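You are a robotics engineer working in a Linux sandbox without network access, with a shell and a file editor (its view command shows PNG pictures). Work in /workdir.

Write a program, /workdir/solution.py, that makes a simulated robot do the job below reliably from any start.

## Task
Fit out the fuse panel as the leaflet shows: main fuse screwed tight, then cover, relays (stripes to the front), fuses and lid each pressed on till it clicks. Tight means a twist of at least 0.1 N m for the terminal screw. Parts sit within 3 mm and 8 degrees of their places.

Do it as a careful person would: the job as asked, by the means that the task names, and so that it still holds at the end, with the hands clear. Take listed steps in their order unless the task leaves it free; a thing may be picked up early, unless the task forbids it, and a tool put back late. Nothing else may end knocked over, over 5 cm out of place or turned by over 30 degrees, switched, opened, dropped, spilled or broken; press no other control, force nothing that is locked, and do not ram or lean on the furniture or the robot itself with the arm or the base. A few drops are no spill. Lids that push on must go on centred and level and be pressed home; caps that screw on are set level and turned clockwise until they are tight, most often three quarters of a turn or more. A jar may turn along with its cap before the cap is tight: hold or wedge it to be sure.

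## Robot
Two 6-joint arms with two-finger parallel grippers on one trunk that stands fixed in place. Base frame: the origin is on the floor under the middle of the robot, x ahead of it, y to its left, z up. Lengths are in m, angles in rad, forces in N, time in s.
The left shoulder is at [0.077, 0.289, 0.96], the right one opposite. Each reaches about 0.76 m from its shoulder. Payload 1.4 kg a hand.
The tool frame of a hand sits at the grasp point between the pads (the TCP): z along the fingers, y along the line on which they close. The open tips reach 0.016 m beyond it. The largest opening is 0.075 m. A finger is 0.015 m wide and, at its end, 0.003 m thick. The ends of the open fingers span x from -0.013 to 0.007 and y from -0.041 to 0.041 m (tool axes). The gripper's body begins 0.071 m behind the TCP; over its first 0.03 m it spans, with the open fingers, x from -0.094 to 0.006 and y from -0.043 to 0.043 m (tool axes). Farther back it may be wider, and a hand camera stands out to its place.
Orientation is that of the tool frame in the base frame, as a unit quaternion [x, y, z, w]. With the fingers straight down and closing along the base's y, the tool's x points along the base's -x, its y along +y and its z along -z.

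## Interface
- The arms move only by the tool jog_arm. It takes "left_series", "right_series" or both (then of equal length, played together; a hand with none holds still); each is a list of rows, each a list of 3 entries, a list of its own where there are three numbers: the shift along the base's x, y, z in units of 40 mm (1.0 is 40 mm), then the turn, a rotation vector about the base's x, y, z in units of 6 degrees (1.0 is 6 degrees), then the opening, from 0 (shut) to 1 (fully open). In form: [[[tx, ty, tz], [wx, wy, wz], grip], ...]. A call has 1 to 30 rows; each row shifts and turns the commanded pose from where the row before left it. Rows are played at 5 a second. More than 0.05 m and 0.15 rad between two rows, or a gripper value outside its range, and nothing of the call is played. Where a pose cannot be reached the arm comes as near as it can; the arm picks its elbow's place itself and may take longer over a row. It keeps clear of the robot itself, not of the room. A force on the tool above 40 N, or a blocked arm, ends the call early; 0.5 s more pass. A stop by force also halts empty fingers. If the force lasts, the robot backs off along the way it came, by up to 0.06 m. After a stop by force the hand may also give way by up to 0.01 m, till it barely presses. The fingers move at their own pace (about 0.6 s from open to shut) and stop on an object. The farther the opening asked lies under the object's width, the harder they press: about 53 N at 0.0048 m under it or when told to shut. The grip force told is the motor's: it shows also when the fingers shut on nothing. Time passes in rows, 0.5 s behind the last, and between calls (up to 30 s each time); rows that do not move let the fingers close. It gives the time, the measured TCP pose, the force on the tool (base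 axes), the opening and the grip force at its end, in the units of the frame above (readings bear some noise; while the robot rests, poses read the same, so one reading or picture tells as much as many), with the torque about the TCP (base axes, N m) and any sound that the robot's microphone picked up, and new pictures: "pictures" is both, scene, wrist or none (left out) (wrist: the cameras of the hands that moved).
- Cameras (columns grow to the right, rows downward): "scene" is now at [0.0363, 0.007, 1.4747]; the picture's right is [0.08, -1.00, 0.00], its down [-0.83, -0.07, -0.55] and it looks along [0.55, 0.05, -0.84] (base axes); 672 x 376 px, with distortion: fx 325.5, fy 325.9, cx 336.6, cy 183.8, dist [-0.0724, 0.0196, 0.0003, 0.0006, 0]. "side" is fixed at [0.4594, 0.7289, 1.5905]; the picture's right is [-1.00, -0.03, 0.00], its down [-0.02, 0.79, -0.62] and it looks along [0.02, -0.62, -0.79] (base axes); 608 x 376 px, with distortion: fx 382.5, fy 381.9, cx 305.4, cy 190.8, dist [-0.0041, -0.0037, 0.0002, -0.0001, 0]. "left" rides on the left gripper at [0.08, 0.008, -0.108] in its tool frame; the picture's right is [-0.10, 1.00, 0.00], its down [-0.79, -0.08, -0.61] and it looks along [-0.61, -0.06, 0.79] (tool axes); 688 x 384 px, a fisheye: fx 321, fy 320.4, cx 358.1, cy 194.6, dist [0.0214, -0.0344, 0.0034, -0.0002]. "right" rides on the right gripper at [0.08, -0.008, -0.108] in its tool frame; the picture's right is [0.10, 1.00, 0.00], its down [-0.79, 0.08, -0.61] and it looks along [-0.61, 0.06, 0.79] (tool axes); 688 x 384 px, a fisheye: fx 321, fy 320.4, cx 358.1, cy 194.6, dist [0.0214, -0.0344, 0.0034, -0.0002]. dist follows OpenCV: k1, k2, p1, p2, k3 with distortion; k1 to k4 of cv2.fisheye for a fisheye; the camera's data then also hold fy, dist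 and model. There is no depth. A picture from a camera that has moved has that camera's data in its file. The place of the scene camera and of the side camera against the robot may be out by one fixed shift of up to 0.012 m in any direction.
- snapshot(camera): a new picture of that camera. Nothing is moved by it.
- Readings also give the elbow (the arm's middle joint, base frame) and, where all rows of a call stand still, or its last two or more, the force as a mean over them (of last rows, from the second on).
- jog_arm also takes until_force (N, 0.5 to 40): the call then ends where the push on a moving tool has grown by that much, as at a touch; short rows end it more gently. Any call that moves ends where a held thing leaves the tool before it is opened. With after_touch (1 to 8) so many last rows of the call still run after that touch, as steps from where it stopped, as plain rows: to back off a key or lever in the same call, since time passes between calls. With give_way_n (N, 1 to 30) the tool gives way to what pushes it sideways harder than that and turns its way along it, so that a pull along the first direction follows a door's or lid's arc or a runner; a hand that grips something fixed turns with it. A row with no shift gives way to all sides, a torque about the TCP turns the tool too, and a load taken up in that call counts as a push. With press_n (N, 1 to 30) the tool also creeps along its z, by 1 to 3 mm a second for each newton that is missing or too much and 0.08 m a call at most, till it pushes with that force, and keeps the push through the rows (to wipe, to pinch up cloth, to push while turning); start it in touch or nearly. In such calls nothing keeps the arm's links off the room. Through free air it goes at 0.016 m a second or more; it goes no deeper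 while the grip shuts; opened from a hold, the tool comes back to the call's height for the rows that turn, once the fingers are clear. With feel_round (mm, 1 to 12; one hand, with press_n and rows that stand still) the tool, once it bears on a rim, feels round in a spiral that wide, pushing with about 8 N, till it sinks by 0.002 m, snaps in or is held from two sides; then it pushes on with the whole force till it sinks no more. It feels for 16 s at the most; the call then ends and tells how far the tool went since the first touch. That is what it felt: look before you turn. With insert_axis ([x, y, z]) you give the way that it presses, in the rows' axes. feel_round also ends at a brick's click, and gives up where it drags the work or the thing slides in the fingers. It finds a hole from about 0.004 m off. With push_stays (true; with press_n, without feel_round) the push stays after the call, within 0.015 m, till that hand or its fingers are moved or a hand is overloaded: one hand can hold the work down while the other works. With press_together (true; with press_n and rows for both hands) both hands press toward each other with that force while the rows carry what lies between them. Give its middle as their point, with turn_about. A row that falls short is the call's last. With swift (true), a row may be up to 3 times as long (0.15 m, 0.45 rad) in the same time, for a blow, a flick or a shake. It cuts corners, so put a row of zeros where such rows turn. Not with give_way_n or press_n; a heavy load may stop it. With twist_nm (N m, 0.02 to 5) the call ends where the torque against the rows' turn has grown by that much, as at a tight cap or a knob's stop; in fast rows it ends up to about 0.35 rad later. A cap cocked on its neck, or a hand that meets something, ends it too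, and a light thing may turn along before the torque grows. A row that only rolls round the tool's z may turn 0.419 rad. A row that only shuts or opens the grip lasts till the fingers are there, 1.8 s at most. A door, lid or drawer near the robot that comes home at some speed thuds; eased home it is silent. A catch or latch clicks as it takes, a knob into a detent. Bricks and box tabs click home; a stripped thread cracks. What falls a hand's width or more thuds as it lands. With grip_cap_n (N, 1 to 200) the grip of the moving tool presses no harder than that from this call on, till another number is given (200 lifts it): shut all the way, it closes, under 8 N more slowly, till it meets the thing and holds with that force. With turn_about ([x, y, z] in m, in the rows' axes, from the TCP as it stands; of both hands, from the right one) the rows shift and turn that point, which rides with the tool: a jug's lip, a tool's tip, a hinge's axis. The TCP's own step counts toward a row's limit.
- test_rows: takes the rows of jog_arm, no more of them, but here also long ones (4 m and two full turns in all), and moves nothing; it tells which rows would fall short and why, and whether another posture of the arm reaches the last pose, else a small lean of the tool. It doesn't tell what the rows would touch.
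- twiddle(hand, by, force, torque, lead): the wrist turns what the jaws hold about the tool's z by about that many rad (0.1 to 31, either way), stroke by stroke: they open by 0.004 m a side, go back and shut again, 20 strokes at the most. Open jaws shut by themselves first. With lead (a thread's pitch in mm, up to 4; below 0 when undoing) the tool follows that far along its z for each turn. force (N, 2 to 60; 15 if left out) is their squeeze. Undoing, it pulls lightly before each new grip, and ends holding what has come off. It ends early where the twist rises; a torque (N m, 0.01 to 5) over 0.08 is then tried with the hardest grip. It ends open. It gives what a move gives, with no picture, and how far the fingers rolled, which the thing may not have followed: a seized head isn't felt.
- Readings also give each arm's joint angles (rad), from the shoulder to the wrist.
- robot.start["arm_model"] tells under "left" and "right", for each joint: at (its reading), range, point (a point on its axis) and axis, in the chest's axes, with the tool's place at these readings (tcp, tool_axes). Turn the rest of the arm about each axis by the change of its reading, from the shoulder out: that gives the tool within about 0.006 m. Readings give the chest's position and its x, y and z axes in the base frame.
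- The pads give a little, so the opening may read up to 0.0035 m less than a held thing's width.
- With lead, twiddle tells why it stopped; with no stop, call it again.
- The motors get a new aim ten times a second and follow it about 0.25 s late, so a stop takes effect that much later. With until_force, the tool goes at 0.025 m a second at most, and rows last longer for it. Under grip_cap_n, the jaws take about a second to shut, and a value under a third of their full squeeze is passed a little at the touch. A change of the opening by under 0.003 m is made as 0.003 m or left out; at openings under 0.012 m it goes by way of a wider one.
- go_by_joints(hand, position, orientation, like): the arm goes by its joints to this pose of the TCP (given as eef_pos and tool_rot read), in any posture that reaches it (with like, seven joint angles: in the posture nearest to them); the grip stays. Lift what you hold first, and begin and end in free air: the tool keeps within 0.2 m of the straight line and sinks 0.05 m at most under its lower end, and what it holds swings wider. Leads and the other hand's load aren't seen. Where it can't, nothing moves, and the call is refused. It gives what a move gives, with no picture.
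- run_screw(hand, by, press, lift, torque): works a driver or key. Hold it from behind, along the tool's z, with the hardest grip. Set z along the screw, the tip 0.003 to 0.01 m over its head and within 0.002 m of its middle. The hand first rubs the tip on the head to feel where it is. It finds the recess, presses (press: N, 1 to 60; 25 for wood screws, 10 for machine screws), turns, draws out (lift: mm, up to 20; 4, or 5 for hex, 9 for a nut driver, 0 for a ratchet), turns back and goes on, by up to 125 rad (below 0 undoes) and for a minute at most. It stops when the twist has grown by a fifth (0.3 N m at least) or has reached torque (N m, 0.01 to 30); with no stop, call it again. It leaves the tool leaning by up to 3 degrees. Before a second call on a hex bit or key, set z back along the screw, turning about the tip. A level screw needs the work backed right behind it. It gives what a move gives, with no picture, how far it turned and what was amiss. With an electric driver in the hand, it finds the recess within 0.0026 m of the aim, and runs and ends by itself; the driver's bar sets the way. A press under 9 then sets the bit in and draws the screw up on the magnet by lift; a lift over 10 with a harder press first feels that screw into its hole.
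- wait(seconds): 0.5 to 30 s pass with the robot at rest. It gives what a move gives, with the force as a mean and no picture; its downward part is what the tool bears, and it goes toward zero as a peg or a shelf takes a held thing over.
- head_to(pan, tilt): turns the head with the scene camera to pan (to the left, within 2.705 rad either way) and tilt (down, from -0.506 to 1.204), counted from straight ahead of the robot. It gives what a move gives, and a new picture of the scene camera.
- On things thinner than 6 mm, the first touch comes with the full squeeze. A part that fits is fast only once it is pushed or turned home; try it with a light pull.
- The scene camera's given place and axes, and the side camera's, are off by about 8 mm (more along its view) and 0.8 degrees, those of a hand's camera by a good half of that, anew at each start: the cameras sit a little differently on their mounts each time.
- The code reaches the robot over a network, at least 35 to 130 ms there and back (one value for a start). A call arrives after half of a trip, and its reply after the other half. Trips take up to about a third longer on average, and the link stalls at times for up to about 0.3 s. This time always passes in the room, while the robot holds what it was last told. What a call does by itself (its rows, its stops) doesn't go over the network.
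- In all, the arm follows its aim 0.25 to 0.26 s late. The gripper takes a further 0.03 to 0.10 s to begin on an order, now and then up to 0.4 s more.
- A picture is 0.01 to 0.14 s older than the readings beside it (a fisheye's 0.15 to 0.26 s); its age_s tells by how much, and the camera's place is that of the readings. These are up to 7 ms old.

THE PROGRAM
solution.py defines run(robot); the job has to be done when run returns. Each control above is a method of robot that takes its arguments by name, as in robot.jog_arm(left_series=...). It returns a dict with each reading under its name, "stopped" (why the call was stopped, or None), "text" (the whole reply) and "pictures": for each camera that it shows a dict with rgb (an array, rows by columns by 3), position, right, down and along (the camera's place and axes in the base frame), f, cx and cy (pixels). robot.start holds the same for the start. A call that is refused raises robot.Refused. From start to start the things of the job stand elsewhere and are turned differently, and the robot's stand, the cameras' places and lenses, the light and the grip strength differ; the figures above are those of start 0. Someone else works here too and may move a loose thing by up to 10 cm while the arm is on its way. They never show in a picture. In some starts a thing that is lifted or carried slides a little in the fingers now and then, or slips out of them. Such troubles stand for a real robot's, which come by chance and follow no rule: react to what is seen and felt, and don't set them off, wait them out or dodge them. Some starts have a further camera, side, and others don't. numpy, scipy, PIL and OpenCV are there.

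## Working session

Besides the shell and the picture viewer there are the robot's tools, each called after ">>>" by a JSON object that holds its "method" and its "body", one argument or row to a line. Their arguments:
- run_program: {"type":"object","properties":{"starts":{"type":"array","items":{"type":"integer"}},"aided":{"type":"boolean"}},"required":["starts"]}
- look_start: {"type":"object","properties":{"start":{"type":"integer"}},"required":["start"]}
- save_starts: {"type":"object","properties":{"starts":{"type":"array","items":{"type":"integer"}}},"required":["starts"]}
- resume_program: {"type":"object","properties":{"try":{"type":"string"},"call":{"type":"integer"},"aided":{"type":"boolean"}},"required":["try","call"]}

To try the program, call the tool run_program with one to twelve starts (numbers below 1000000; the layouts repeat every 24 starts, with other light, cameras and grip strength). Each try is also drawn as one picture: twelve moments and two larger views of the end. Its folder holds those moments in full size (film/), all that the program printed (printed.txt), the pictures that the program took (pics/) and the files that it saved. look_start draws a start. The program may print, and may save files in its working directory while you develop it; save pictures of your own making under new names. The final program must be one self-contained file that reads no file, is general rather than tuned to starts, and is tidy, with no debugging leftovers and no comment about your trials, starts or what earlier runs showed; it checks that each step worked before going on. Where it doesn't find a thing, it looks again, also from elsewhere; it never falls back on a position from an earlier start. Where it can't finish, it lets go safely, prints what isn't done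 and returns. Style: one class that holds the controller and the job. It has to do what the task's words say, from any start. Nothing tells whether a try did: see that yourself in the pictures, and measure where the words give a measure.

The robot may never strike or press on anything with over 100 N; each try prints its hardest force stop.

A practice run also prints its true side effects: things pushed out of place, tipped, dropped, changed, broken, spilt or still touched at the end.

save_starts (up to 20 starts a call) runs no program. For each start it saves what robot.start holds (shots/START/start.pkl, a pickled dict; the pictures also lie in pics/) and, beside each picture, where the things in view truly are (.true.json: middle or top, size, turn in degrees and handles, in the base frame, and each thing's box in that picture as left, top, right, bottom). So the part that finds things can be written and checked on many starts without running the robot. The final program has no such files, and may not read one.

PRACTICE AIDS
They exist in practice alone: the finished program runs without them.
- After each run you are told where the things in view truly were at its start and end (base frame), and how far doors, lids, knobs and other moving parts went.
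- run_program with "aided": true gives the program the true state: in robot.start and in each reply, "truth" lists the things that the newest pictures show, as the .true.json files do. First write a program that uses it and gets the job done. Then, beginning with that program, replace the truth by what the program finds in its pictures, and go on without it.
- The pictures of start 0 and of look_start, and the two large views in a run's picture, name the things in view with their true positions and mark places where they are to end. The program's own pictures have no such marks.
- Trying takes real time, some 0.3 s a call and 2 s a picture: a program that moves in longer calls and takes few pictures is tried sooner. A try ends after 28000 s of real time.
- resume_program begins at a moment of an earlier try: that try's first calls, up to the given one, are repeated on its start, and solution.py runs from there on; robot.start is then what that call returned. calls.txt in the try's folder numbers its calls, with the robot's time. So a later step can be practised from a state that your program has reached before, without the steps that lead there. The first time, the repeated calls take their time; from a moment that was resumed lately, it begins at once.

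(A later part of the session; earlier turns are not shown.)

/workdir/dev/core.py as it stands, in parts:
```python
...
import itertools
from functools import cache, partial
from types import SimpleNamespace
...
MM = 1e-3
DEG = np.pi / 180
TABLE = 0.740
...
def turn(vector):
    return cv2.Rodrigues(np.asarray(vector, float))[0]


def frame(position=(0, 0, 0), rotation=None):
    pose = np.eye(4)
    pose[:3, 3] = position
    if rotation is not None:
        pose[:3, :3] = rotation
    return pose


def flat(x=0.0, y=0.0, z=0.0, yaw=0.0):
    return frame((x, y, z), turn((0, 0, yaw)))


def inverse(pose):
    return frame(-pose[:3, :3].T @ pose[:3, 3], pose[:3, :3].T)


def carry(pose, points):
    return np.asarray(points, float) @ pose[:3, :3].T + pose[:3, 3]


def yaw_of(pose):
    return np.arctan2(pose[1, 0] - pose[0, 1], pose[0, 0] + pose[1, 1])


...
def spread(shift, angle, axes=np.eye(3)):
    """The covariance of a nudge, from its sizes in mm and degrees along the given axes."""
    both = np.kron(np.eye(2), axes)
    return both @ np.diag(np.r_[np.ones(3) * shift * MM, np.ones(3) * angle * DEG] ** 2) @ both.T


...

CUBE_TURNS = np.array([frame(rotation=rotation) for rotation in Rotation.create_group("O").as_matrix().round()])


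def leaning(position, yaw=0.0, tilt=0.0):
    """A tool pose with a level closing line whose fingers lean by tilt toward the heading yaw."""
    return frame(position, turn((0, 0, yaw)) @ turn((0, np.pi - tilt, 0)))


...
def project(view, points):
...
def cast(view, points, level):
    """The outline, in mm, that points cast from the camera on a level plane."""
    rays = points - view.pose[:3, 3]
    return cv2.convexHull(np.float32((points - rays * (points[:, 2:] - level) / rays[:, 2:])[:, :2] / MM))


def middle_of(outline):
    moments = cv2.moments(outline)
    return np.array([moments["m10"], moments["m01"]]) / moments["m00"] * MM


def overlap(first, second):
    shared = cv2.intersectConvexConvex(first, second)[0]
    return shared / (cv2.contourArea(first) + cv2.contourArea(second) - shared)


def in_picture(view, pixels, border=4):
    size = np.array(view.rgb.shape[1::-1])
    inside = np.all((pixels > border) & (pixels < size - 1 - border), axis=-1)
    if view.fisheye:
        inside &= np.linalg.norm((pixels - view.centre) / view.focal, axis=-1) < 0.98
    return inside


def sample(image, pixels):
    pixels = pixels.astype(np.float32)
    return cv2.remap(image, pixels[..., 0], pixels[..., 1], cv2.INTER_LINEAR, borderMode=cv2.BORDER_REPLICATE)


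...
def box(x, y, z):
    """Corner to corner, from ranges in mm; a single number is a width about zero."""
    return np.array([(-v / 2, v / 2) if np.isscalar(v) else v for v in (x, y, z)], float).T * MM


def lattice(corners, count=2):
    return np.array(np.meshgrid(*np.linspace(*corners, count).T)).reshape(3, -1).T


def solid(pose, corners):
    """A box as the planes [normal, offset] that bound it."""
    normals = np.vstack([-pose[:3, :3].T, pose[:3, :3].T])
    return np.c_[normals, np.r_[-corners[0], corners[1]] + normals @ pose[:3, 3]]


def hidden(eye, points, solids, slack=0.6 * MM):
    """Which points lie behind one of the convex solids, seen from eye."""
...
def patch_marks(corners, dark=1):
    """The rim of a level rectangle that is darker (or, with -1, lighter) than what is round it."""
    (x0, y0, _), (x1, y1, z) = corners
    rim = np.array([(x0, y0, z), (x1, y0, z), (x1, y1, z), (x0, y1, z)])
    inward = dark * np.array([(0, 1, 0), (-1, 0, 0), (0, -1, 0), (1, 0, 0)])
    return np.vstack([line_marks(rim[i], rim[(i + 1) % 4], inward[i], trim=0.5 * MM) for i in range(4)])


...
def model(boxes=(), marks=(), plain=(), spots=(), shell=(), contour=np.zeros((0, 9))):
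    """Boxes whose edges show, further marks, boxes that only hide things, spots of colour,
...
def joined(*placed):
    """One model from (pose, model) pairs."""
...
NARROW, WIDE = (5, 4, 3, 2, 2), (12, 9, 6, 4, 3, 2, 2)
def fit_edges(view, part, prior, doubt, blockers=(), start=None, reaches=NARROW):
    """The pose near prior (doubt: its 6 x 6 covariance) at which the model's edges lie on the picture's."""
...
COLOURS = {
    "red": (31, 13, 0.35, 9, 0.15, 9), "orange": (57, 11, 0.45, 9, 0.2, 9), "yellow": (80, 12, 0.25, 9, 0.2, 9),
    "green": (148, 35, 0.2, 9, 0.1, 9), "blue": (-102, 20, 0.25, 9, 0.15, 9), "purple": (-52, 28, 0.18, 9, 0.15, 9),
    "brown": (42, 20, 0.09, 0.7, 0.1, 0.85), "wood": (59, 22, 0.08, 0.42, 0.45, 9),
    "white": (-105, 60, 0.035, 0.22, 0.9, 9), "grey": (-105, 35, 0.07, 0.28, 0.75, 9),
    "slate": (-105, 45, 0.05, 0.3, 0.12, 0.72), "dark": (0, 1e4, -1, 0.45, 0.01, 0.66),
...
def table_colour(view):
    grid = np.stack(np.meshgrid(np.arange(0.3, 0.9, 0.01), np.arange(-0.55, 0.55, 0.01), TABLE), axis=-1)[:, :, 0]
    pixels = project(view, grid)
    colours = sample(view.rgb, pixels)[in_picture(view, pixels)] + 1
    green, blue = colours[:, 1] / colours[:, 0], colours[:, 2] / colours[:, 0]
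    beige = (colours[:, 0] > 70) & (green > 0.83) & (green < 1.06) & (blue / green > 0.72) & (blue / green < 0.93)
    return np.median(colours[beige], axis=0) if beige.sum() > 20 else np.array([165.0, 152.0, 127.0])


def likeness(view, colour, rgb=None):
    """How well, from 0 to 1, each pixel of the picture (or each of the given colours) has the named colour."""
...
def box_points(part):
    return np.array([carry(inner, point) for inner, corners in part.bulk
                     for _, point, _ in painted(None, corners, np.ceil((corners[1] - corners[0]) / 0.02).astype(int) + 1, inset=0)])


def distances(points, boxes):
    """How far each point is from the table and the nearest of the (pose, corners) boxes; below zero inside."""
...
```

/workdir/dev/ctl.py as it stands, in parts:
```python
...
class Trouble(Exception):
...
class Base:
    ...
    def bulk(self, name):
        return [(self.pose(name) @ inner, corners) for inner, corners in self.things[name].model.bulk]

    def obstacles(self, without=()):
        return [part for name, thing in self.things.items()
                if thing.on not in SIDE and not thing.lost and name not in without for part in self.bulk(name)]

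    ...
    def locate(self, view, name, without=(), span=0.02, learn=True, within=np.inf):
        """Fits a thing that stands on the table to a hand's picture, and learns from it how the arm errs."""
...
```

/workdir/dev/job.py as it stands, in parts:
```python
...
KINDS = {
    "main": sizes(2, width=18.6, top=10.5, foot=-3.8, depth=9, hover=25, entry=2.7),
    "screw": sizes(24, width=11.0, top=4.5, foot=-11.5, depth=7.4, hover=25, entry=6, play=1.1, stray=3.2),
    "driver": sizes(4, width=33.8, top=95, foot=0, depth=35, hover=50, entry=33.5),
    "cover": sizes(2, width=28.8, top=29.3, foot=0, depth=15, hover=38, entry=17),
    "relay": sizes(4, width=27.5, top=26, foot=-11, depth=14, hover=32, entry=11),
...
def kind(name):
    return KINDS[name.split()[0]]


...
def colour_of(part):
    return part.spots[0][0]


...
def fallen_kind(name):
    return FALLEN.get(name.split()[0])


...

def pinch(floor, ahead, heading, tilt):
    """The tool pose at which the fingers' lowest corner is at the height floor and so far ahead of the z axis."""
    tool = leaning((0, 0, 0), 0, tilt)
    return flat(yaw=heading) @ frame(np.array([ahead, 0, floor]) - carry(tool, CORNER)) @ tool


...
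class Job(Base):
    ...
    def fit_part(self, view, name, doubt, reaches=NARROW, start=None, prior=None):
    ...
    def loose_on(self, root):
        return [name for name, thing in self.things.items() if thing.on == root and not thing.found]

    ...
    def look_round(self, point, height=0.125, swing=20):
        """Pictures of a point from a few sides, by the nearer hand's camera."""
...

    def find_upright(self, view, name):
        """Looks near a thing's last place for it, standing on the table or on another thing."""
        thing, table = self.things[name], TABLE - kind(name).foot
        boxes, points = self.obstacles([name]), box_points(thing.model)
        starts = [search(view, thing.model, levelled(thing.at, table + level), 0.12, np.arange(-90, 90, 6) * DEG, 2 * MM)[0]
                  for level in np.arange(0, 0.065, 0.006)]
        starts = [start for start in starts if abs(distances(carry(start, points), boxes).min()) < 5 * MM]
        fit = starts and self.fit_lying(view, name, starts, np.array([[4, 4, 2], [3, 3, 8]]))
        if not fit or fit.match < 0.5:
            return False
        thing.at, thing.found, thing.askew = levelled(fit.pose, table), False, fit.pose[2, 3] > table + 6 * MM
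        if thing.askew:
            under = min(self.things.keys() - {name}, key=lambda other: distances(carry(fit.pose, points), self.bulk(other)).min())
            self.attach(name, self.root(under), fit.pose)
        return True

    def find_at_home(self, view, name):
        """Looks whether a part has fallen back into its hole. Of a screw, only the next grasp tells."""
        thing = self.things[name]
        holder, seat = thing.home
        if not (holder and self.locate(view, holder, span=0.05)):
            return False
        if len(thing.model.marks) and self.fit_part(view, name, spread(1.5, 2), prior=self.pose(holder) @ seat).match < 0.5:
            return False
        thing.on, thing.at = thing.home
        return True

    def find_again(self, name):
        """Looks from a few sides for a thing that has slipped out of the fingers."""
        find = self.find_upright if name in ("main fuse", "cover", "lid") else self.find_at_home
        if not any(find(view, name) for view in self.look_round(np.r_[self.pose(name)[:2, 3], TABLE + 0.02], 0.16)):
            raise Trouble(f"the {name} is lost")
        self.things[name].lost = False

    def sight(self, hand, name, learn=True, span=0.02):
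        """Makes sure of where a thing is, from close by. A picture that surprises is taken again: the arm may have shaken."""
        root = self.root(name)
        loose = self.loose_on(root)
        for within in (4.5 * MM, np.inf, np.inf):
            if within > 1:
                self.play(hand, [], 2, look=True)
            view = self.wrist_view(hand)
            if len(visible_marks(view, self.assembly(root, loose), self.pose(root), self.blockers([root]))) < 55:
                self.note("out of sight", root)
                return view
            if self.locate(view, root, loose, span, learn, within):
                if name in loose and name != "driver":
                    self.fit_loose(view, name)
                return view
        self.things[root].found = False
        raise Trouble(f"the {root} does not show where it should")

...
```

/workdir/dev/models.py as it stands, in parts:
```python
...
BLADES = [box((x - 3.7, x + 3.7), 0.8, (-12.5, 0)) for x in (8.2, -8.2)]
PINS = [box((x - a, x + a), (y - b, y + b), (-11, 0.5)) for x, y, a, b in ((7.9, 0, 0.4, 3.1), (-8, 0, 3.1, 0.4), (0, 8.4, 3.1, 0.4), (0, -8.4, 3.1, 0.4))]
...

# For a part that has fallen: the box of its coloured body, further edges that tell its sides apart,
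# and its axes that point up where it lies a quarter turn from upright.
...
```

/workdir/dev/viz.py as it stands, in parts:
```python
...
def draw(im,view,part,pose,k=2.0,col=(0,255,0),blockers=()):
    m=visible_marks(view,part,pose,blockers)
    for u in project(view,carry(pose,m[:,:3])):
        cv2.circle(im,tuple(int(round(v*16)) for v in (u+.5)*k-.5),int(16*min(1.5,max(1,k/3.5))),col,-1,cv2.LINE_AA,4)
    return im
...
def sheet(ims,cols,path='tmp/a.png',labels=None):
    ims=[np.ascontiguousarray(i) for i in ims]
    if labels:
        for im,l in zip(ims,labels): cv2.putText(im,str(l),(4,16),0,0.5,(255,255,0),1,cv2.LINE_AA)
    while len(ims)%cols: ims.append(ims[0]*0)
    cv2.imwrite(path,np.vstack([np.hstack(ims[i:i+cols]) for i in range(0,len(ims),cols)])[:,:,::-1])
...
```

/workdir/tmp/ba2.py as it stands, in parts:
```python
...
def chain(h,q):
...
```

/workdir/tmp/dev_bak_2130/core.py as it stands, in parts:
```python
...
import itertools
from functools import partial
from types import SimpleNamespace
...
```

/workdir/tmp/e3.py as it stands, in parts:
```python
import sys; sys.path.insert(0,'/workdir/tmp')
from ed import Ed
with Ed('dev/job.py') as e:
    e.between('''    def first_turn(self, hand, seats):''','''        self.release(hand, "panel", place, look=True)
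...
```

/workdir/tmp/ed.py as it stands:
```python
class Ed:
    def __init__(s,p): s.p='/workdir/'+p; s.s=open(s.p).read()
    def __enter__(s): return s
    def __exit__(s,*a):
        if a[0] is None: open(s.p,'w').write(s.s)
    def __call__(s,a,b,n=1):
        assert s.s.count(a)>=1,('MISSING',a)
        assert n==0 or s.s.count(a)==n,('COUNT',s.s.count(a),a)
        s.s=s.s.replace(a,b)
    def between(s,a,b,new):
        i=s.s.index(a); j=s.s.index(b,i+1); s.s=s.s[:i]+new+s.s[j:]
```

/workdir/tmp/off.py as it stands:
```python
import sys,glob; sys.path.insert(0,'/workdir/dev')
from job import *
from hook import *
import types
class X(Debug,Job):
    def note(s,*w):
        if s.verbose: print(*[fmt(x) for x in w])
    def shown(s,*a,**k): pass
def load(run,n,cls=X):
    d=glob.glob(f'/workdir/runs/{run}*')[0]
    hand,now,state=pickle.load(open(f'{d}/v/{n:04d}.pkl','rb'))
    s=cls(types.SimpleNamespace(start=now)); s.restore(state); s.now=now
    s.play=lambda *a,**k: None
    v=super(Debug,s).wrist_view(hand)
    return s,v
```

```bash
cd /workdir && for d in runs/004* runs/005* runs/006* runs/007* runs/008* runs/009* runs/058* runs/060* runs/061*; do f=$(ls -t $d/pics/*.png | head -1); g=$(ls -tr $d/pics/*.png | head -1); echo "$d birth $(stat -c '%w' $d | cut -c12-19) firstpic $(stat -c '%y' $g | cut -c12-19) lastpic $(stat -c '%y' $f | cut -c12-19) dirmod $(stat -c '%y' $d | cut -c12-19) n=$(ls $d/pics | grep -c png) $(tail -1 $d/calls.txt)"; done; ls -la --time-style=full-iso runs/006_start1 runs/007_start16 | head -30; nproc; uptime
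```

```text
runs/004_start1 birth 21:31:02 firstpic 00:00:00 lastpic 00:00:00 dirmod 21:32:23 n=21 23 40.8 s jog_arm
runs/005_start16 birth 21:35:00 firstpic 00:00:00 lastpic 00:00:00 dirmod 21:36:42 n=29 26 47.1 s jog_arm
runs/006_start1 birth 21:38:58 firstpic 00:00:00 lastpic 00:00:00 dirmod 21:43:11 n=55 59 118.6 s jog_arm
runs/006_start10 birth 21:38:57 firstpic 00:00:00 lastpic 00:00:00 dirmod 21:43:24 n=55 59 126.1 s jog_arm
runs/006_start16 birth 21:38:56 firstpic 00:00:00 lastpic 00:00:00 dirmod 21:43:32 n=55 59 131.7 s jog_arm
runs/007_start16 birth 21:52:20 firstpic 00:00:00 lastpic 00:00:00 dirmod 21:58:09 n=54 67 162.7 s jog_arm
runs/008_start0 birth 22:16:44 firstpic 00:00:00 lastpic 00:00:00 dirmod 22:17:10 n=7 3 7.6 s head_to
runs/008_start1 birth 22:17:44 firstpic 00:00:00 lastpic 00:00:00 dirmod 22:18:11 n=7 3 4.0 s head_to
runs/008_start10 birth 22:16:45 firstpic 00:00:00 lastpic 00:00:00 dirmod 22:17:12 n=7 3 7.9 s head_to
runs/008_start11 birth 22:17:48 firstpic 00:00:00 lastpic 00:00:00 dirmod 22:18:19 n=7 3 7.5 s head_to
runs/008_start2 birth 22:17:08 firstpic 00:00:00 lastpic 00:00:00 dirmod 22:17:37 n=7 3 8.0 s head_to
runs/008_start3 birth 22:16:46 firstpic 00:00:00 lastpic 00:00:00 dirmod 22:17:10 n=7 3 6.4 s head_to
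runs/008_start4 birth 22:17:44 firstpic 00:00:00 lastpic 00:00:00 dirmod 22:18:12 n=7 3 5.7 s head_to
runs/008_start5 birth 22:17:08 firstpic 00:00:00 lastpic 00:00:00 dirmod 22:17:33 n=7 3 7.3 s head_to
runs/008_start6 birth 22:17:12 firstpic 00:00:00 lastpic 00:00:00 dirmod 22:17:37 n=7 3 6.4 s head_to
runs/008_start7 birth 22:16:46 firstpic 00:00:00 lastpic 00:00:00 dirmod 22:17:10 n=7 3 5.7 s head_to
runs/008_start8 birth 22:17:42 firstpic 00:00:00 lastpic 00:00:00 dirmod 22:18:14 n=7 3 8.1 s head_to
runs/008_start9 birth 22:17:12 firstpic 00:00:00 lastpic 00:00:00 dirmod 22:17:38 n=7 3 6.3 s head_to
runs/009_start16 birth 22:24:16 firstpic 00:00:00 lastpic 00:00:00 dirmod 22:24:55 n=9 12 16.7 s jog_arm
runs/058_start73 birth 17:45:02 firstpic 00:00:00 lastpic 00:00:00 dirmod 18:50:02 n=199 418 1017.2 s jog_arm
runs/060_start67 birth 19:04:18 firstpic 00:00:00 lastpic 00:00:00 dirmod 20:01:55 n=214 455 1083.0 s jog_arm
runs/061_start75 birth 20:05:48 firstpic 00:00:00 lastpic 00:00:00 dirmod 20:50:29 n=154 291 728.9 s jog_arm
runs/006_start1:
total 41024
drwxr-xr-x  4 agent agent     4096 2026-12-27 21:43:11.063082951 +0000 .
drwxr-xr-x 76 agent agent     4096 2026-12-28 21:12:09.951286403 +0000 ..
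-rw-r--r--  1 agent agent     1057 1970-01-01 00:00:00.000000000 +0000 calls.txt
drwxr-xr-x  2 agent agent     4096 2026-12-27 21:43:11.047082951 +0000 film
-rw-r--r--  1 agent agent  1288401 1970-01-01 00:00:00.000000000 +0000 film.png
-rw-r--r--  1 agent agent 40680899 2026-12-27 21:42:59.823083455 +0000 log.pkl
drwxr-xr-x  2 agent agent     4096 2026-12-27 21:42:51.531256351 +0000 pics
-rw-r--r--  1 agent agent     7652 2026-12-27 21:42:59.719083460 +0000 printed.txt
-rw-r--r--  1 agent agent     1116 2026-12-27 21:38:58.145600641 +0000 solution.py

runs/007_start16:
total 40272
drwxr-xr-x  4 agent agent     4096 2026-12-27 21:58:09.959042582 +0000 .
drwxr-xr-x 76 agent agent     4096 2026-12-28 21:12:09.951286403 +0000 ..
-rw-r--r--  1 agent agent     1222 1970-01-01 00:00:00.000000000 +0000 calls.txt
-rw-r--r--  1 agent agent     8715 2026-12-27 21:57:57.251043153 +0000 dbg.txt
drwxr-xr-x  2 agent agent     4096 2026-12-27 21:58:09.943042583 +0000 film
-rw-r--r--  1 agent agent  1273746 1970-01-01 00:00:00.000000000 +0000 film.png
-rw-r--r--  1 agent agent 39925298 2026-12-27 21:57:57.295043151 +0000 log.pkl
drwxr-xr-x  2 agent agent     4096 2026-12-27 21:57:54.944957549 +0000 pics
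-rw-r--r--  1 agent agent        0 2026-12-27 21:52:21.547290188 +0000 printed.txt
-rw-r--r--  1 agent agent     1755 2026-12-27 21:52:20.813909296 +0000 solution.py
2
 21:49:17 up 1 day, 32 min,  0 users,  load average: 0.23, 0.06, 0.02
```

```bash
cd /workdir && cp -r dev tmp/dev_bak_2200 && cat > tmp/e1.py <<'EOF'
import sys; sys.path.insert(0,'/workdir/tmp')
from ed import Ed
with Ed('dev/models.py') as e:
    i=e.s.index('# For a part that has fallen')
    e.s=e.s[:i]+'''def fallen_model(body, extra, closing, sides):
    """For a part that has fallen: the box of its coloured body, further edges that tell its sides apart, the axes along
    which the fingers can shut on it, and the axes that point up where a quarter turn in the fingers can right it."""
    size, middle = body[1] - body[0], frame(body.mean(0))
    grasps = [(middle @ side @ frame(rotation=turn((0, pitch * DEG, 0))) @ flat(z=past - 16 * MM), abs(side[:3, 1] @ size), past)
              for side in CUBE_TURNS if abs(side[:3, 1]).argmax() in closing
              for pitch in range(-45, 45, 5) for past in np.array([11, 7, 3, -1.5]) * MM if past < size.min() / 2]
    return SimpleNamespace(
        body=body, extra=extra, grasps=[np.array(column) for column in zip(*grasps)],
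        twins=[middle @ side @ inverse(middle) for side in CUBE_TURNS if np.allclose(abs(side[:3, :3]) @ size, size, atol=2 * MM)],
        sides=[rest_for(sign * np.eye(3)[axis]) for axis in sides for sign in (1, -1)])


COVER_MARKS = [patch_marks(box(77, 24.8, 0)), *(patch_marks(box(x, y, (29.3, 29.3)), -1) for x, y in ((14, 3.4), (3.4, 14)))]
FALLEN = {
    "fuse": fallen_model(box(28, 8.4, (0, 21.5)), model(BLADES), (0, 1), (1,)),
    "relay": fallen_model(box(27.5, 27.5, (0, 26)), model(PINS), (0, 1), (0, 1)),
    "cover": fallen_model(box(81, 28.8, (0, 29.3)), model(marks=COVER_MARKS), (1, 2), (0,)),
    "main": fallen_model(box(27.8, 18.6, (-3.8, 10.5)), model(), (1,), ()),
    "driver": fallen_model(box(33.4, 32, (43, 94)), model(), (0, 1), (0, 1)),
}
'''
with Ed('dev/core.py') as e:
    e('from functools import cache, partial','from functools import partial')
    e('''CUBE_TURNS = np.array([frame(rotation=rotation) for rotation in Rotation.create_group("O").as_matrix().round()])
''','''CUBE_TURNS = np.array([frame(rotation=rotation) for rotation in Rotation.create_group("O").as_matrix().round()])


def rest_for(up):
    """How a box lies on one of its faces so that its direction up is nearest to upward."""
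    return max(CUBE_TURNS, key=lambda rest: rest[2, :3] @ up + 1e-3 * np.trace(rest))
''')
    e('''def lattice(corners, count=2):''','''def table_grid(middle, span, cell):
    return np.stack(np.meshgrid(*(middle[k] + np.arange(-span[k], span[k], cell) for k in (0, 1)), TABLE), axis=-1)[:, :, 0]


def lattice(corners, count=2):''')
    e('''    grid = np.stack(np.meshgrid(np.arange(0.3, 0.9, 0.01), np.arange(-0.55, 0.55, 0.01), TABLE), axis=-1)[:, :, 0]
    pixels = project(view, grid)
''','''    pixels = project(view, table_grid((0.6, 0), (0.3, 0.55), 0.01))
''')
with Ed('dev/job.py') as e:
    e.between('@cache\n','def pinch(','')
    e('''    def find_upright(self, view, name):''','''    def patch(self, view, name, grid):
        """How much each point of a grid on the table looks like a part. Known things of the same hue are left out."""
        colour = colour_of(self.things[name].model)
        colours = ("red", "black") if name == "driver" else ("pale" if colour == "white" else colour,)
        hues, solids = [COLOURS[colour][0] for colour in colours], list(view.blockers)
        for other, thing in self.things.items():
            spots = [point for colour, point, _ in thing.model.spots if COLOURS[colour][0] in hues or other == "leaflet"]
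            if spots and other != name and not thing.lost:
                boxes = [part for part in self.bulk(other) if distances(carry(self.pose(other), spots), [part]).min() < MM]
                solids += [solid(pose, corners + [[-2 * MM], [2 * MM]]) for pose, corners in boxes]
        pixels = project(view, grid)
        shown = in_picture(view, pixels) & ~hidden(view.pose[:3, 3], grid.reshape(-1, 3), solids).reshape(grid.shape[:2])
        return np.float32(shown * np.max([likeness(view, colour, sample(view.rgb, pixels)) for colour in colours], axis=0))

    def sightings(self, name):
        """The places where the scene camera shows more of a part's colour than it did at first."""
        grid = table_grid((self.pose("panel")[0, 3] + 0.03, 0), (0.28, 0.66), 2 * MM)
        before, after = (self.patch(view, name, grid) for view in (self.scenes[0], self.scenes[-1]))
        new = cv2.GaussianBlur(np.maximum(after - cv2.dilate(before, np.ones((5, 5))), 0), (0, 0), 3)
        for _ in range(3):
            point = grid[np.unravel_index(new.argmax(), new.shape)]
            self.note("sighting", name, point * 1e3, new.max())
            if new.max() > 0.1:
                yield point
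            new[np.linalg.norm(grid - point, axis=2) < 0.06] = 0

    def outline(self, view, name, point):
        """The outline, cast on the table, of the largest patch of a part's colour near point; None if it is too small."""
        grid = table_grid(point, (0.11, 0.11), MM)
        patch = cv2.morphologyEx(np.uint8(self.patch(view, name, grid) > 0.4), cv2.MORPH_OPEN, np.ones((3, 3)))
        count, labels, stats, _ = cv2.connectedComponentsWithStats(cv2.dilate(patch, np.ones((4, 4))))
        points = grid[(labels == 1 + stats[1:, cv2.CC_STAT_AREA].argmax()) & (patch > 0)] if count > 1 else ()
        return cast(view, points, TABLE) if len(points) > 120 else None

    def likely_poses(self, view, name, outline):
        """Poses at which a part would rest on what is under it and cast about that outline, the likeliest first."""
        body, eye, foot = fallen_kind(name).body, view.pose[:3, 3], np.r_[middle_of(outline), TABLE]
        middles = foot + np.arange(4, 85, 4)[:, None] * MM * (eye - foot) / (eye[2] - TABLE)
        boxes = [part for part in self.obstacles([name]) if distances(middles + (0, 0, 0.05), [part]).min() < 0.05 or
                 distances(middles[14:], [part]).min() < 0.05]
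        level = [turn((0, 0, yaw * DEG)) @ side[:3, :3] for yaw in range(0, 90, 6) for side in CUBE_TURNS]
        poses = {}
        for k, rotation in enumerate([*level, *Rotation.random(700, 0).as_matrix()]):
            points = (lattice(body, 3) - body.mean(0)) @ rotation.T
            gaps = distances((middles[:, None] + points).reshape(-1, 3), boxes or self.bulk("panel")).reshape(len(middles), -1).min(1)
            fits = []
            for middle in middles[(gaps > -3 * MM) & (gaps < (13 if k < len(level) else 4) * MM)]:
                shadow = cast(view, middle + points, TABLE)
                shift = foot[:2] - middle_of(shadow)
                fits.append((overlap(shadow + np.float32(shift / MM), outline), *(middle + np.r_[shift, 0])))
            if fits:
                score, *middle = max(fits)
                poses[round(score + 0.04 * (k < len(level)), 4)] = frame(middle, rotation) @ frame(-body.mean(0))
        self.note("likely", np.array(sorted(poses, reverse=True)[:8]))
        return [poses[score] for score in sorted(poses, reverse=True) if score > 0.5]

    def settled(self, view, name, pose):
        """A fitted pose, laid level if it nearly is, and moved along the line of sight until it just touches something."""
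        middle = frame(fallen_kind(name).body.mean(0))
        rest = rest_for(pose[2, :3])
        if rest[2, :3] @ pose[2, :3] > np.cos(7 * DEG):
            pose = flat(*(pose @ middle)[:3, 3], yaw_of(pose @ inverse(rest))) @ rest @ inverse(middle)
        ray = (pose @ middle)[:3, 3] - view.pose[:3, 3]
        over = distances(carry(pose, box_points(self.things[name].model)), self.obstacles([name])).min()
        return frame(-ray / ray[2] * over * (abs(over) < 6 * MM)) @ pose

    def find_fallen(self, views, name, point):
        """Finds how a part lies near point, in whatever way: first by its outline, then by its edges in all the views."""
        thing, shape, blockers = self.things[name], fallen_kind(name), self.blockers([name])
        part = joined((np.eye(4), thing.model), (np.eye(4), shape.extra))

        def fit_all(pose, views):
            fits, doubt = [], spread(4, 8)
            for view in views:
                fits.append(fit_edges(view, part, pose, doubt, blockers, reaches=WIDE[1:]))
                pose, doubt = fits[-1].pose, np.linalg.inv(np.linalg.inv(doubt) + fits[-1].information) + spread(2, 1)
            sunk = carry(pose, box_points(part))[:, 2].min() < TABLE - 7 * MM
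            return SimpleNamespace(pose=pose, view=view, count=sum(fit.count for fit in fits), match=np.mean([fit.match for fit in fits]) * (not sunk))

        fits = []
        for k, view in enumerate(views):
            outline = self.outline(view, name, point)
            for pose in self.likely_poses(view, name, outline)[:5] if outline is not None else ():
                fits += [fit_all(pose @ twin, views[k:] + views[:k]) for twin in shape.twins[::max(len(shape.twins) // 8, 1)]]
        fits = [fit_all(fit.pose @ twin, views) for fit in sorted(fits, key=merit)[-3:] for twin in shape.twins]
        fit = max(fits, key=merit, default=None)
        self.note("fallen", name, [(round(f.match, 2), f.count, f.pose[2, :3].round(2).tolist()) for f in sorted(fits, key=merit)[::-1][:6]])
        if fit is None or fit.match < 0.45:
            return False
        for view in views:
            self.shown(view, part, fit.pose, blockers)
        thing.on, thing.at, thing.askew = None, self.settled(fit.view, name, fit.pose), False
        standing = thing.at[2, 2] > 0.999 and abs(thing.at[2, 3] + kind(name).foot - TABLE) < 3 * MM
        thing.fallen = not standing or kind(name) in (KINDS["fuse"], KINDS["driver"])
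        thing.found = thing.fallen and np.linalg.norm(carry(thing.at, shape.body.mean(0))[:2] - point[:2]) < 0.04
        return True

    def find_upright(self, view, name):''')
    e.between('    def find_at_home(','    def sight(','''    def find_at_home(self, view, name):
        """Looks whether a part has fallen back into its hole. Of a screw, only the next grasp tells."""
        thing = self.things[name]
        holder, seat = thing.home if thing.home[0] else thing.origin
        if not (holder and in_picture(view, project(view, carry(self.pose(holder), seat[:3, 3]))) and self.locate(view, holder, span=0.05)):
            return False
        if len(thing.model.marks) and self.fit_part(view, name, spread(1.5, 2), prior=self.pose(holder) @ seat).match < 0.55:
            return False
        thing.on, thing.at, thing.fallen, thing.found = holder, seat, False, name[-1].isdigit()
        return True

    def find_again(self, name):
        """Looks for a thing that has left the fingers: where it did so, where its colour shows, and where it came from."""
        thing, shape = self.things[name], fallen_kind(name)
        holder, seat = thing.origin
        thing.lost = True
        for point in itertools.chain([carry(self.pose(name), shape.body.mean(0) if shape else np.zeros(3))],
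                                     self.sightings(name) if shape else (), [(self.pose(holder) @ seat)[:3, 3]] if holder else ()):
            views = []
            for view in self.look_round(np.r_[point[:2], TABLE + 0.02], 0.16 if name == "lid" else 0.125, 35):
                for other in ("stand", "tray", "fuse rack", "relay rack", "panel"):
                    if distances(np.array([[*point[:2], TABLE + 0.04]]), self.bulk(other))[0] < 0.039:
                        self.locate(view, other, self.loose_on(other), 0.04, learn=False)
                if self.find_upright(view, name) if name == "lid" else not shape and self.find_at_home(view, name):
                    thing.lost = False
                    return
                views.append(view)
            if shape and views and (self.find_fallen(views, name, point) or self.find_at_home(views[-1], name)):
                thing.lost = False
                return
        raise Trouble(f"the {name} is lost")

''')
EOF
python tmp/e1.py && cat > tmp/ff.py <<'EOF'
from off import *
import time
CASES=[('relay 01',(119,120),(464,-100)),('relay 11',(121,122),(498,-204)),('relay 00',(121,122),(470,-249)),('relay 10',(121,122),(470,-249)),('driver',(123,124),(455,-375)),('cover',(125,126),(772,-472)),
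 ('fuse 13',(130,131),(702,138)),('fuse 03',(134,135),(355,85)),('fuse 10',(132,133),(500,275)),('fuse 01',(132,133),(500,275))]
def prep(ns):
    views=[]
    for n in ns:
        s,v=load('064',n); views.append(v)
    for k,t in s.things.items():
        t.fallen=False
    for k in ('fuse 00','fuse 02','fuse 11','relay 10'):
        t=s.things[k]; t.on,t.at=t.origin; t.lost=False
    return s,views
if __name__=='__main__':
  ims=[];labs=[]
  for name,ns,p in [CASES[int(k)] for k in sys.argv[1:]] or CASES:
    if name=='relay 10': continue
    s,views=prep(ns); p=np.r_[np.array(p)*MM,TABLE]; t0=time.time()
    ok=s.find_fallen(views,name,p); t=s.things[name]
    print(name,ok,t.fallen,t.found,'mid',carry(t.at,fallen_kind(name).body.mean(0))*1e3,'up',t.at[2,:3],f'{time.time()-t0:.1f}s\n')
    part=joined((np.eye(4),t.model),(np.eye(4),fallen_kind(name).extra))
    for v in views:
        c=carry(t.at,fallen_kind(name).body.mean(0)) if ok else p
        im=up(v,2.5,1.2)
        if ok: draw(im,v,part,t.at,2.5)
        o=s.outline(v,name,p)
        if o is not None: cv2.polylines(im,[np.int32(project(v,np.c_[o[:,0]*MM,np.full(len(o),TABLE)])*2.5)],True,(255,0,255),1)
        u=(project(v,c)*2.5).astype(int); h=140
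        im=cv2.copyMakeBorder(im,h,h,h,h,0)[u[1]:u[1]+2*h,u[0]:u[0]+2*h][::-1,::-1]
        ims.append(im); labs.append(name)
  sheet(ims,6,'a.png',labs)
EOF
cd tmp && python ff.py
```

```text
likely [0.96 0.96 0.94 0.94 0.94 0.93 0.93 0.92]
likely [0.89 0.89 0.89 0.89 0.88 0.88 0.88 0.88]
fallen relay 01 [(np.float64(0.8), 232, [-0.01, 0.98, -0.19]), (np.float64(0.8), 232, [-0.01, 0.98, -0.19]), (np.float64(0.79), 230, [-0.01, 0.98, -0.19]), (np.float64(0.75), 221, [0.01, -0.98, -0.19]), (np.float64(0.73), 225, [0.98, 0.01, -0.19]), (np.float64(0.75), 219, [0.01, -0.98, -0.19])]
relay 01 True True True mid [ 464.37 -101.71  756.08] up [-0.01  0.98 -0.19] 21.7s

likely [0.91 0.91 0.90 0.90 0.90 0.90 0.90 0.90]
likely [0.94 0.94 0.94 0.94 0.94 0.94 0.94 0.94]
fallen relay 11 [(np.float64(0.78), 212, [-0.89, 0.1, 0.45]), (np.float64(0.78), 212, [-0.89, 0.1, 0.45]), (np.float64(0.78), 212, [-0.89, 0.1, 0.45]), (np.float64(0.75), 204, [0.92, -0.09, 0.38]), (np.float64(0.75), 204, [0.92, -0.09, 0.38]), (np.float64(0.75), 204, [0.92, -0.09, 0.38])]
relay 11 True True True mid [ 495.04 -224.84  758.80] up [-0.89  0.10  0.45] 20.0s

likely [0.86 0.85 0.85 0.84 0.84 0.84 0.83 0.83]
likely [0.85 0.84 0.84 0.83 0.82 0.82 0.82 0.81]
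fallen relay 00 [(np.float64(0.59), 229, [0.06, 0.87, -0.49]), (np.float64(0.59), 211, [0.87, -0.06, -0.49]), (np.float64(0.56), 219, [-0.06, -0.87, -0.48]), (np.float64(0.56), 213, [0.48, 0.88, 0.05]), (np.float64(0.56), 211, [0.48, 0.88, 0.07]), (np.float64(0.57), 202, [0.32, -0.87, -0.37])]
relay 00 True True True mid [ 472.93 -262.69  758.87] up [ 0.06  0.87 -0.49] 17.2s

likely [0.93 0.92 0.92 0.91 0.91 0.91 0.90 0.90]
likely [0.90 0.90 0.90 0.90 0.90 0.90 0.89 0.89]
fallen driver [(np.float64(0.56), 204, [-0.09, 0.99, 0.1]), (np.float64(0.55), 201, [0.1, -0.99, 0.1]), (np.float64(0.54), 201, [1.0, 0.09, 0.05]), (np.float64(0.54), 199, [0.99, 0.1, 0.05]), (np.float64(0.54), 196, [-0.06, 1.0, 0.07]), (np.float64(0.53), 196, [-0.99, -0.1, 0.05])]
driver True True True mid [ 477.11 -377.18  759.88] up [-0.09  0.99  0.10] 9.1s

likely [0.97 0.97 0.91 0.90 0.90 0.87 0.86 0.84]
likely [0.94 0.93 0.89 0.88 0.84 0.82 0.81 0.81]
fallen cover [(np.float64(0.64), 290, [0.03, -0.03, -1.0]), (np.float64(0.63), 288, [-0.03, 0.03, -1.0]), (np.float64(0.63), 287, [0.03, -0.03, -1.0]), (np.float64(0.62), 283, [-0.03, 0.03, -1.0]), (np.float64(0.7), 250, [0.0, -1.0, -0.03]), (np.float64(0.7), 250, [-0.0, 1.0, -0.03])]
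cover True True True mid [ 782.68 -472.14  754.65] up [ 0.00  0.00 -1.00] 16.5s

likely [0.93 0.93 0.93 0.90 0.90 0.87 0.87 0.87]
likely [0.93 0.92 0.91 0.91 0.90 0.89 0.87 0.87]
fallen fuse 13 [(np.float64(0.77), 188, [0.01, -1.0, 0.02]), (np.float64(0.76), 187, [-0.01, 1.0, 0.02]), (np.float64(0.76), 187, [0.01, -1.0, 0.02]), (np.float64(0.76), 187, [-0.01, 1.0, 0.02]), (np.float64(0.76), 187, [-0.01, 1.0, 0.02]), (np.float64(0.76), 186, [0.01, -1.0, 0.02])]
fuse 13 True True True mid [700.36 141.46 744.35] up [ 0.00 -1.00  0.00] 7.1s

likely [0.99 0.95 0.94 0.93 0.92 0.91 0.91 0.90]
likely [0.99 0.96 0.95 0.93 0.92 0.92 0.92 0.92]
fallen fuse 03 [(np.float64(0.72), 204, [-0.07, -1.0, -0.05]), (np.float64(0.72), 204, [0.07, 1.0, -0.05]), (np.float64(0.72), 204, [-0.07, -1.0, -0.05]), (np.float64(0.72), 204, [0.07, 1.0, -0.05]), (np.float64(0.72), 204, [-0.07, -1.0, -0.05]), (np.float64(0.72), 203, [0.07, 1.0, -0.05])]
fuse 03 True True True mid [353.12  79.60 744.35] up [ 0.00 -1.00  0.00] 9.9s

likely [0.93 0.92 0.91 0.90 0.89 0.88 0.88 0.88]
likely [1.00 0.98 0.94 0.93 0.93 0.92 0.92 0.92]
fallen fuse 10 [(np.float64(0.76), 176, [-0.12, 0.97, 0.19]), (np.float64(0.76), 176, [0.12, -0.97, 0.19]), (np.float64(0.75), 175, [-0.12, 0.97, 0.19]), (np.float64(0.75), 174, [0.12, -0.97, 0.19]), (np.float64(0.75), 171, [0.12, -0.97, 0.19]), (np.float64(0.75), 171, [-0.12, 0.97, 0.19])]
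fuse 10 True True True mid [493.87 261.00 772.96] up [-0.12  0.97  0.19] 10.1s

likely [0.92 0.92 0.92 0.91 0.90 0.90 0.90 0.89]
likely [0.90 0.88 0.88 0.88 0.87 0.86 0.86 0.86]
fallen fuse 01 [(np.float64(0.7), 158, [-0.02, -0.6, 0.8]), (np.float64(0.7), 158, [0.03, 0.6, 0.8]), (np.float64(0.69), 158, [-0.02, -0.6, 0.8]), (np.float64(0.69), 158, [-0.02, -0.6, 0.8]), (np.float64(0.69), 158, [0.02, 0.6, 0.8]), (np.float64(0.68), 157, [0.02, 0.6, 0.8])]
fuse 01 True True True mid [490.12 289.07 784.76] up [0.03 0.60 0.80] 10.2s
```

View /workdir/tmp/a.png

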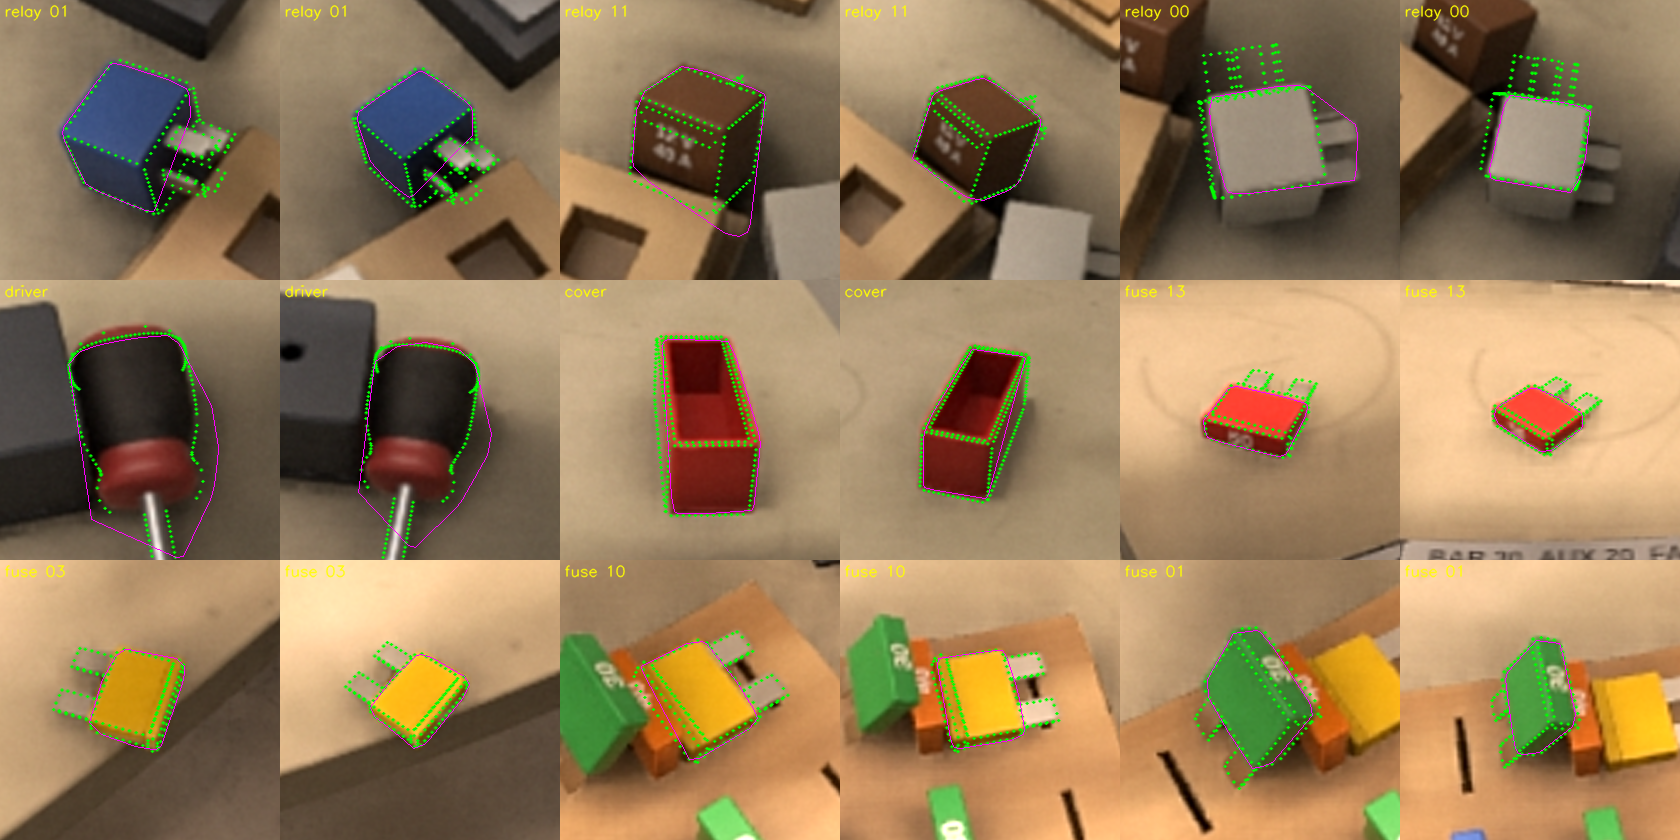

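```bash
cd /workdir && cat > tmp/e2.py <<'EOF'
import sys; sys.path.insert(0,'/workdir/tmp')
from ed import Ed
with Ed('dev/job.py') as e:
    e.between('    def likely_poses(','    def settled(','''    def likely_poses(self, view, name, outline):
        """A few level poses and a few leaning ones at which a part would rest on something and cast about that outline."""
        body, eye, foot = fallen_kind(name).body, view.pose[:3, 3], np.r_[middle_of(outline), TABLE]
        middles = foot + np.arange(4, 85, 4)[:, None] * MM * (eye - foot) / (eye[2] - TABLE)
        boxes = sorted(self.obstacles([name]), key=lambda part: distances(middles + (0, 0, 0.01), [part]).sum())[:12]
        level = [turn((0, 0, yaw * DEG)) @ side[:3, :3] for yaw in range(0, 90, 6) for side in CUBE_TURNS]
        for rotations, over in ((level, 13 * MM), (Rotation.random(700, 0).as_matrix(), 4 * MM)):
            poses = {}
            for rotation in rotations:
                points = (lattice(body, 3) - body.mean(0)) @ rotation.T
                gaps = distances((middles[:, None] + points).reshape(-1, 3), boxes).reshape(len(middles), -1).min(1)
                for middle in middles[(gaps > -3 * MM) & (gaps < over)][::2]:
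                    shadow = cast(view, middle + points, TABLE)
                    shift = foot[:2] - middle_of(shadow)
                    score = overlap(shadow + np.float32(shift / MM), outline)
                    poses[round(score, 3)] = frame(middle + np.r_[shift, 0], rotation) @ frame(-body.mean(0))
            self.note("likely", np.array(sorted(poses, reverse=True)[:8]))
            yield from (poses[score] for score in sorted(poses, reverse=True)[:3] if score > 0.45)

''')
    e('self.likely_poses(view, name, outline)[:5] if','self.likely_poses(view, name, outline) if')
    e('(round(f.match, 2), f.count','(float(round(f.match, 2)), f.count')
EOF
python tmp/e2.py; cd tmp; python ff.py 2 4 1 | cut -c1-260
```

```text
likely [0.78 0.78 0.78 0.78 0.77 0.77 0.77 0.77]
likely [0.86 0.85 0.85 0.84 0.84 0.83 0.83 0.82]
likely [0.74 0.74 0.74 0.73 0.72 0.72 0.72 0.72]
likely [0.84 0.84 0.84 0.83 0.82 0.82 0.82 0.81]
fallen relay 00 [(0.7, 241, [0.02, -1.0, -0.01]), (0.69, 240, [0.02, -1.0, -0.01]), (0.65, 228, [1.0, 0.03, -0.02]), (0.65, 226, [1.0, 0.03, -0.02]), (0.58, 217, [1.0, -0.02, 0.03]), (0.59, 212, [0.02, 1.0, 0.03])]
relay 00 True True True mid [ 469.20 -265.71  753.75] up [ 0.00 -1.00  0.00] 16.7s

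likely [0.89 0.88 0.88 0.87 0.87 0.87 0.86 0.86]
likely [0.88 0.87 0.86 0.86 0.85 0.85 0.85 0.84]
likely [0.86 0.86 0.86 0.86 0.86 0.85 0.85 0.85]
likely [0.87 0.86 0.86 0.86 0.85 0.85 0.84 0.84]
fallen driver [(0.56, 207, [0.08, -0.99, 0.11]), (0.55, 201, [-0.09, 0.99, 0.1]), (0.54, 202, [0.09, -0.99, 0.1]), (0.55, 200, [-0.08, 0.99, 0.1]), (0.54, 199, [0.99, 0.1, 0.05]), (0.54, 195, [0.99, 0.12, 0.08])]
driver True True True mid [ 477.22 -377.14  759.76] up [ 0.08 -0.99  0.11] 13.7s

likely [0.87 0.86 0.86 0.86 0.86 0.86 0.86 0.86]
likely [0.87 0.87 0.87 0.86 0.86 0.86 0.86 0.86]
likely [0.91 0.90 0.90 0.89 0.89 0.89 0.89 0.89]
likely [0.94 0.94 0.94 0.94 0.94 0.94 0.93 0.93]
fallen relay 11 [(0.78, 212, [-0.89, 0.1, 0.45]), (0.78, 212, [-0.89, 0.1, 0.45]), (0.78, 212, [-0.89, 0.1, 0.45]), (0.75, 204, [0.92, -0.09, 0.38]), (0.75, 204, [0.92, -0.09, 0.38]), (0.75, 204, [0.92, -0.09, 0.38])]
relay 11 True True True mid [ 495.04 -224.84  758.80] up [-0.89  0.10  0.45] 16.9s
```

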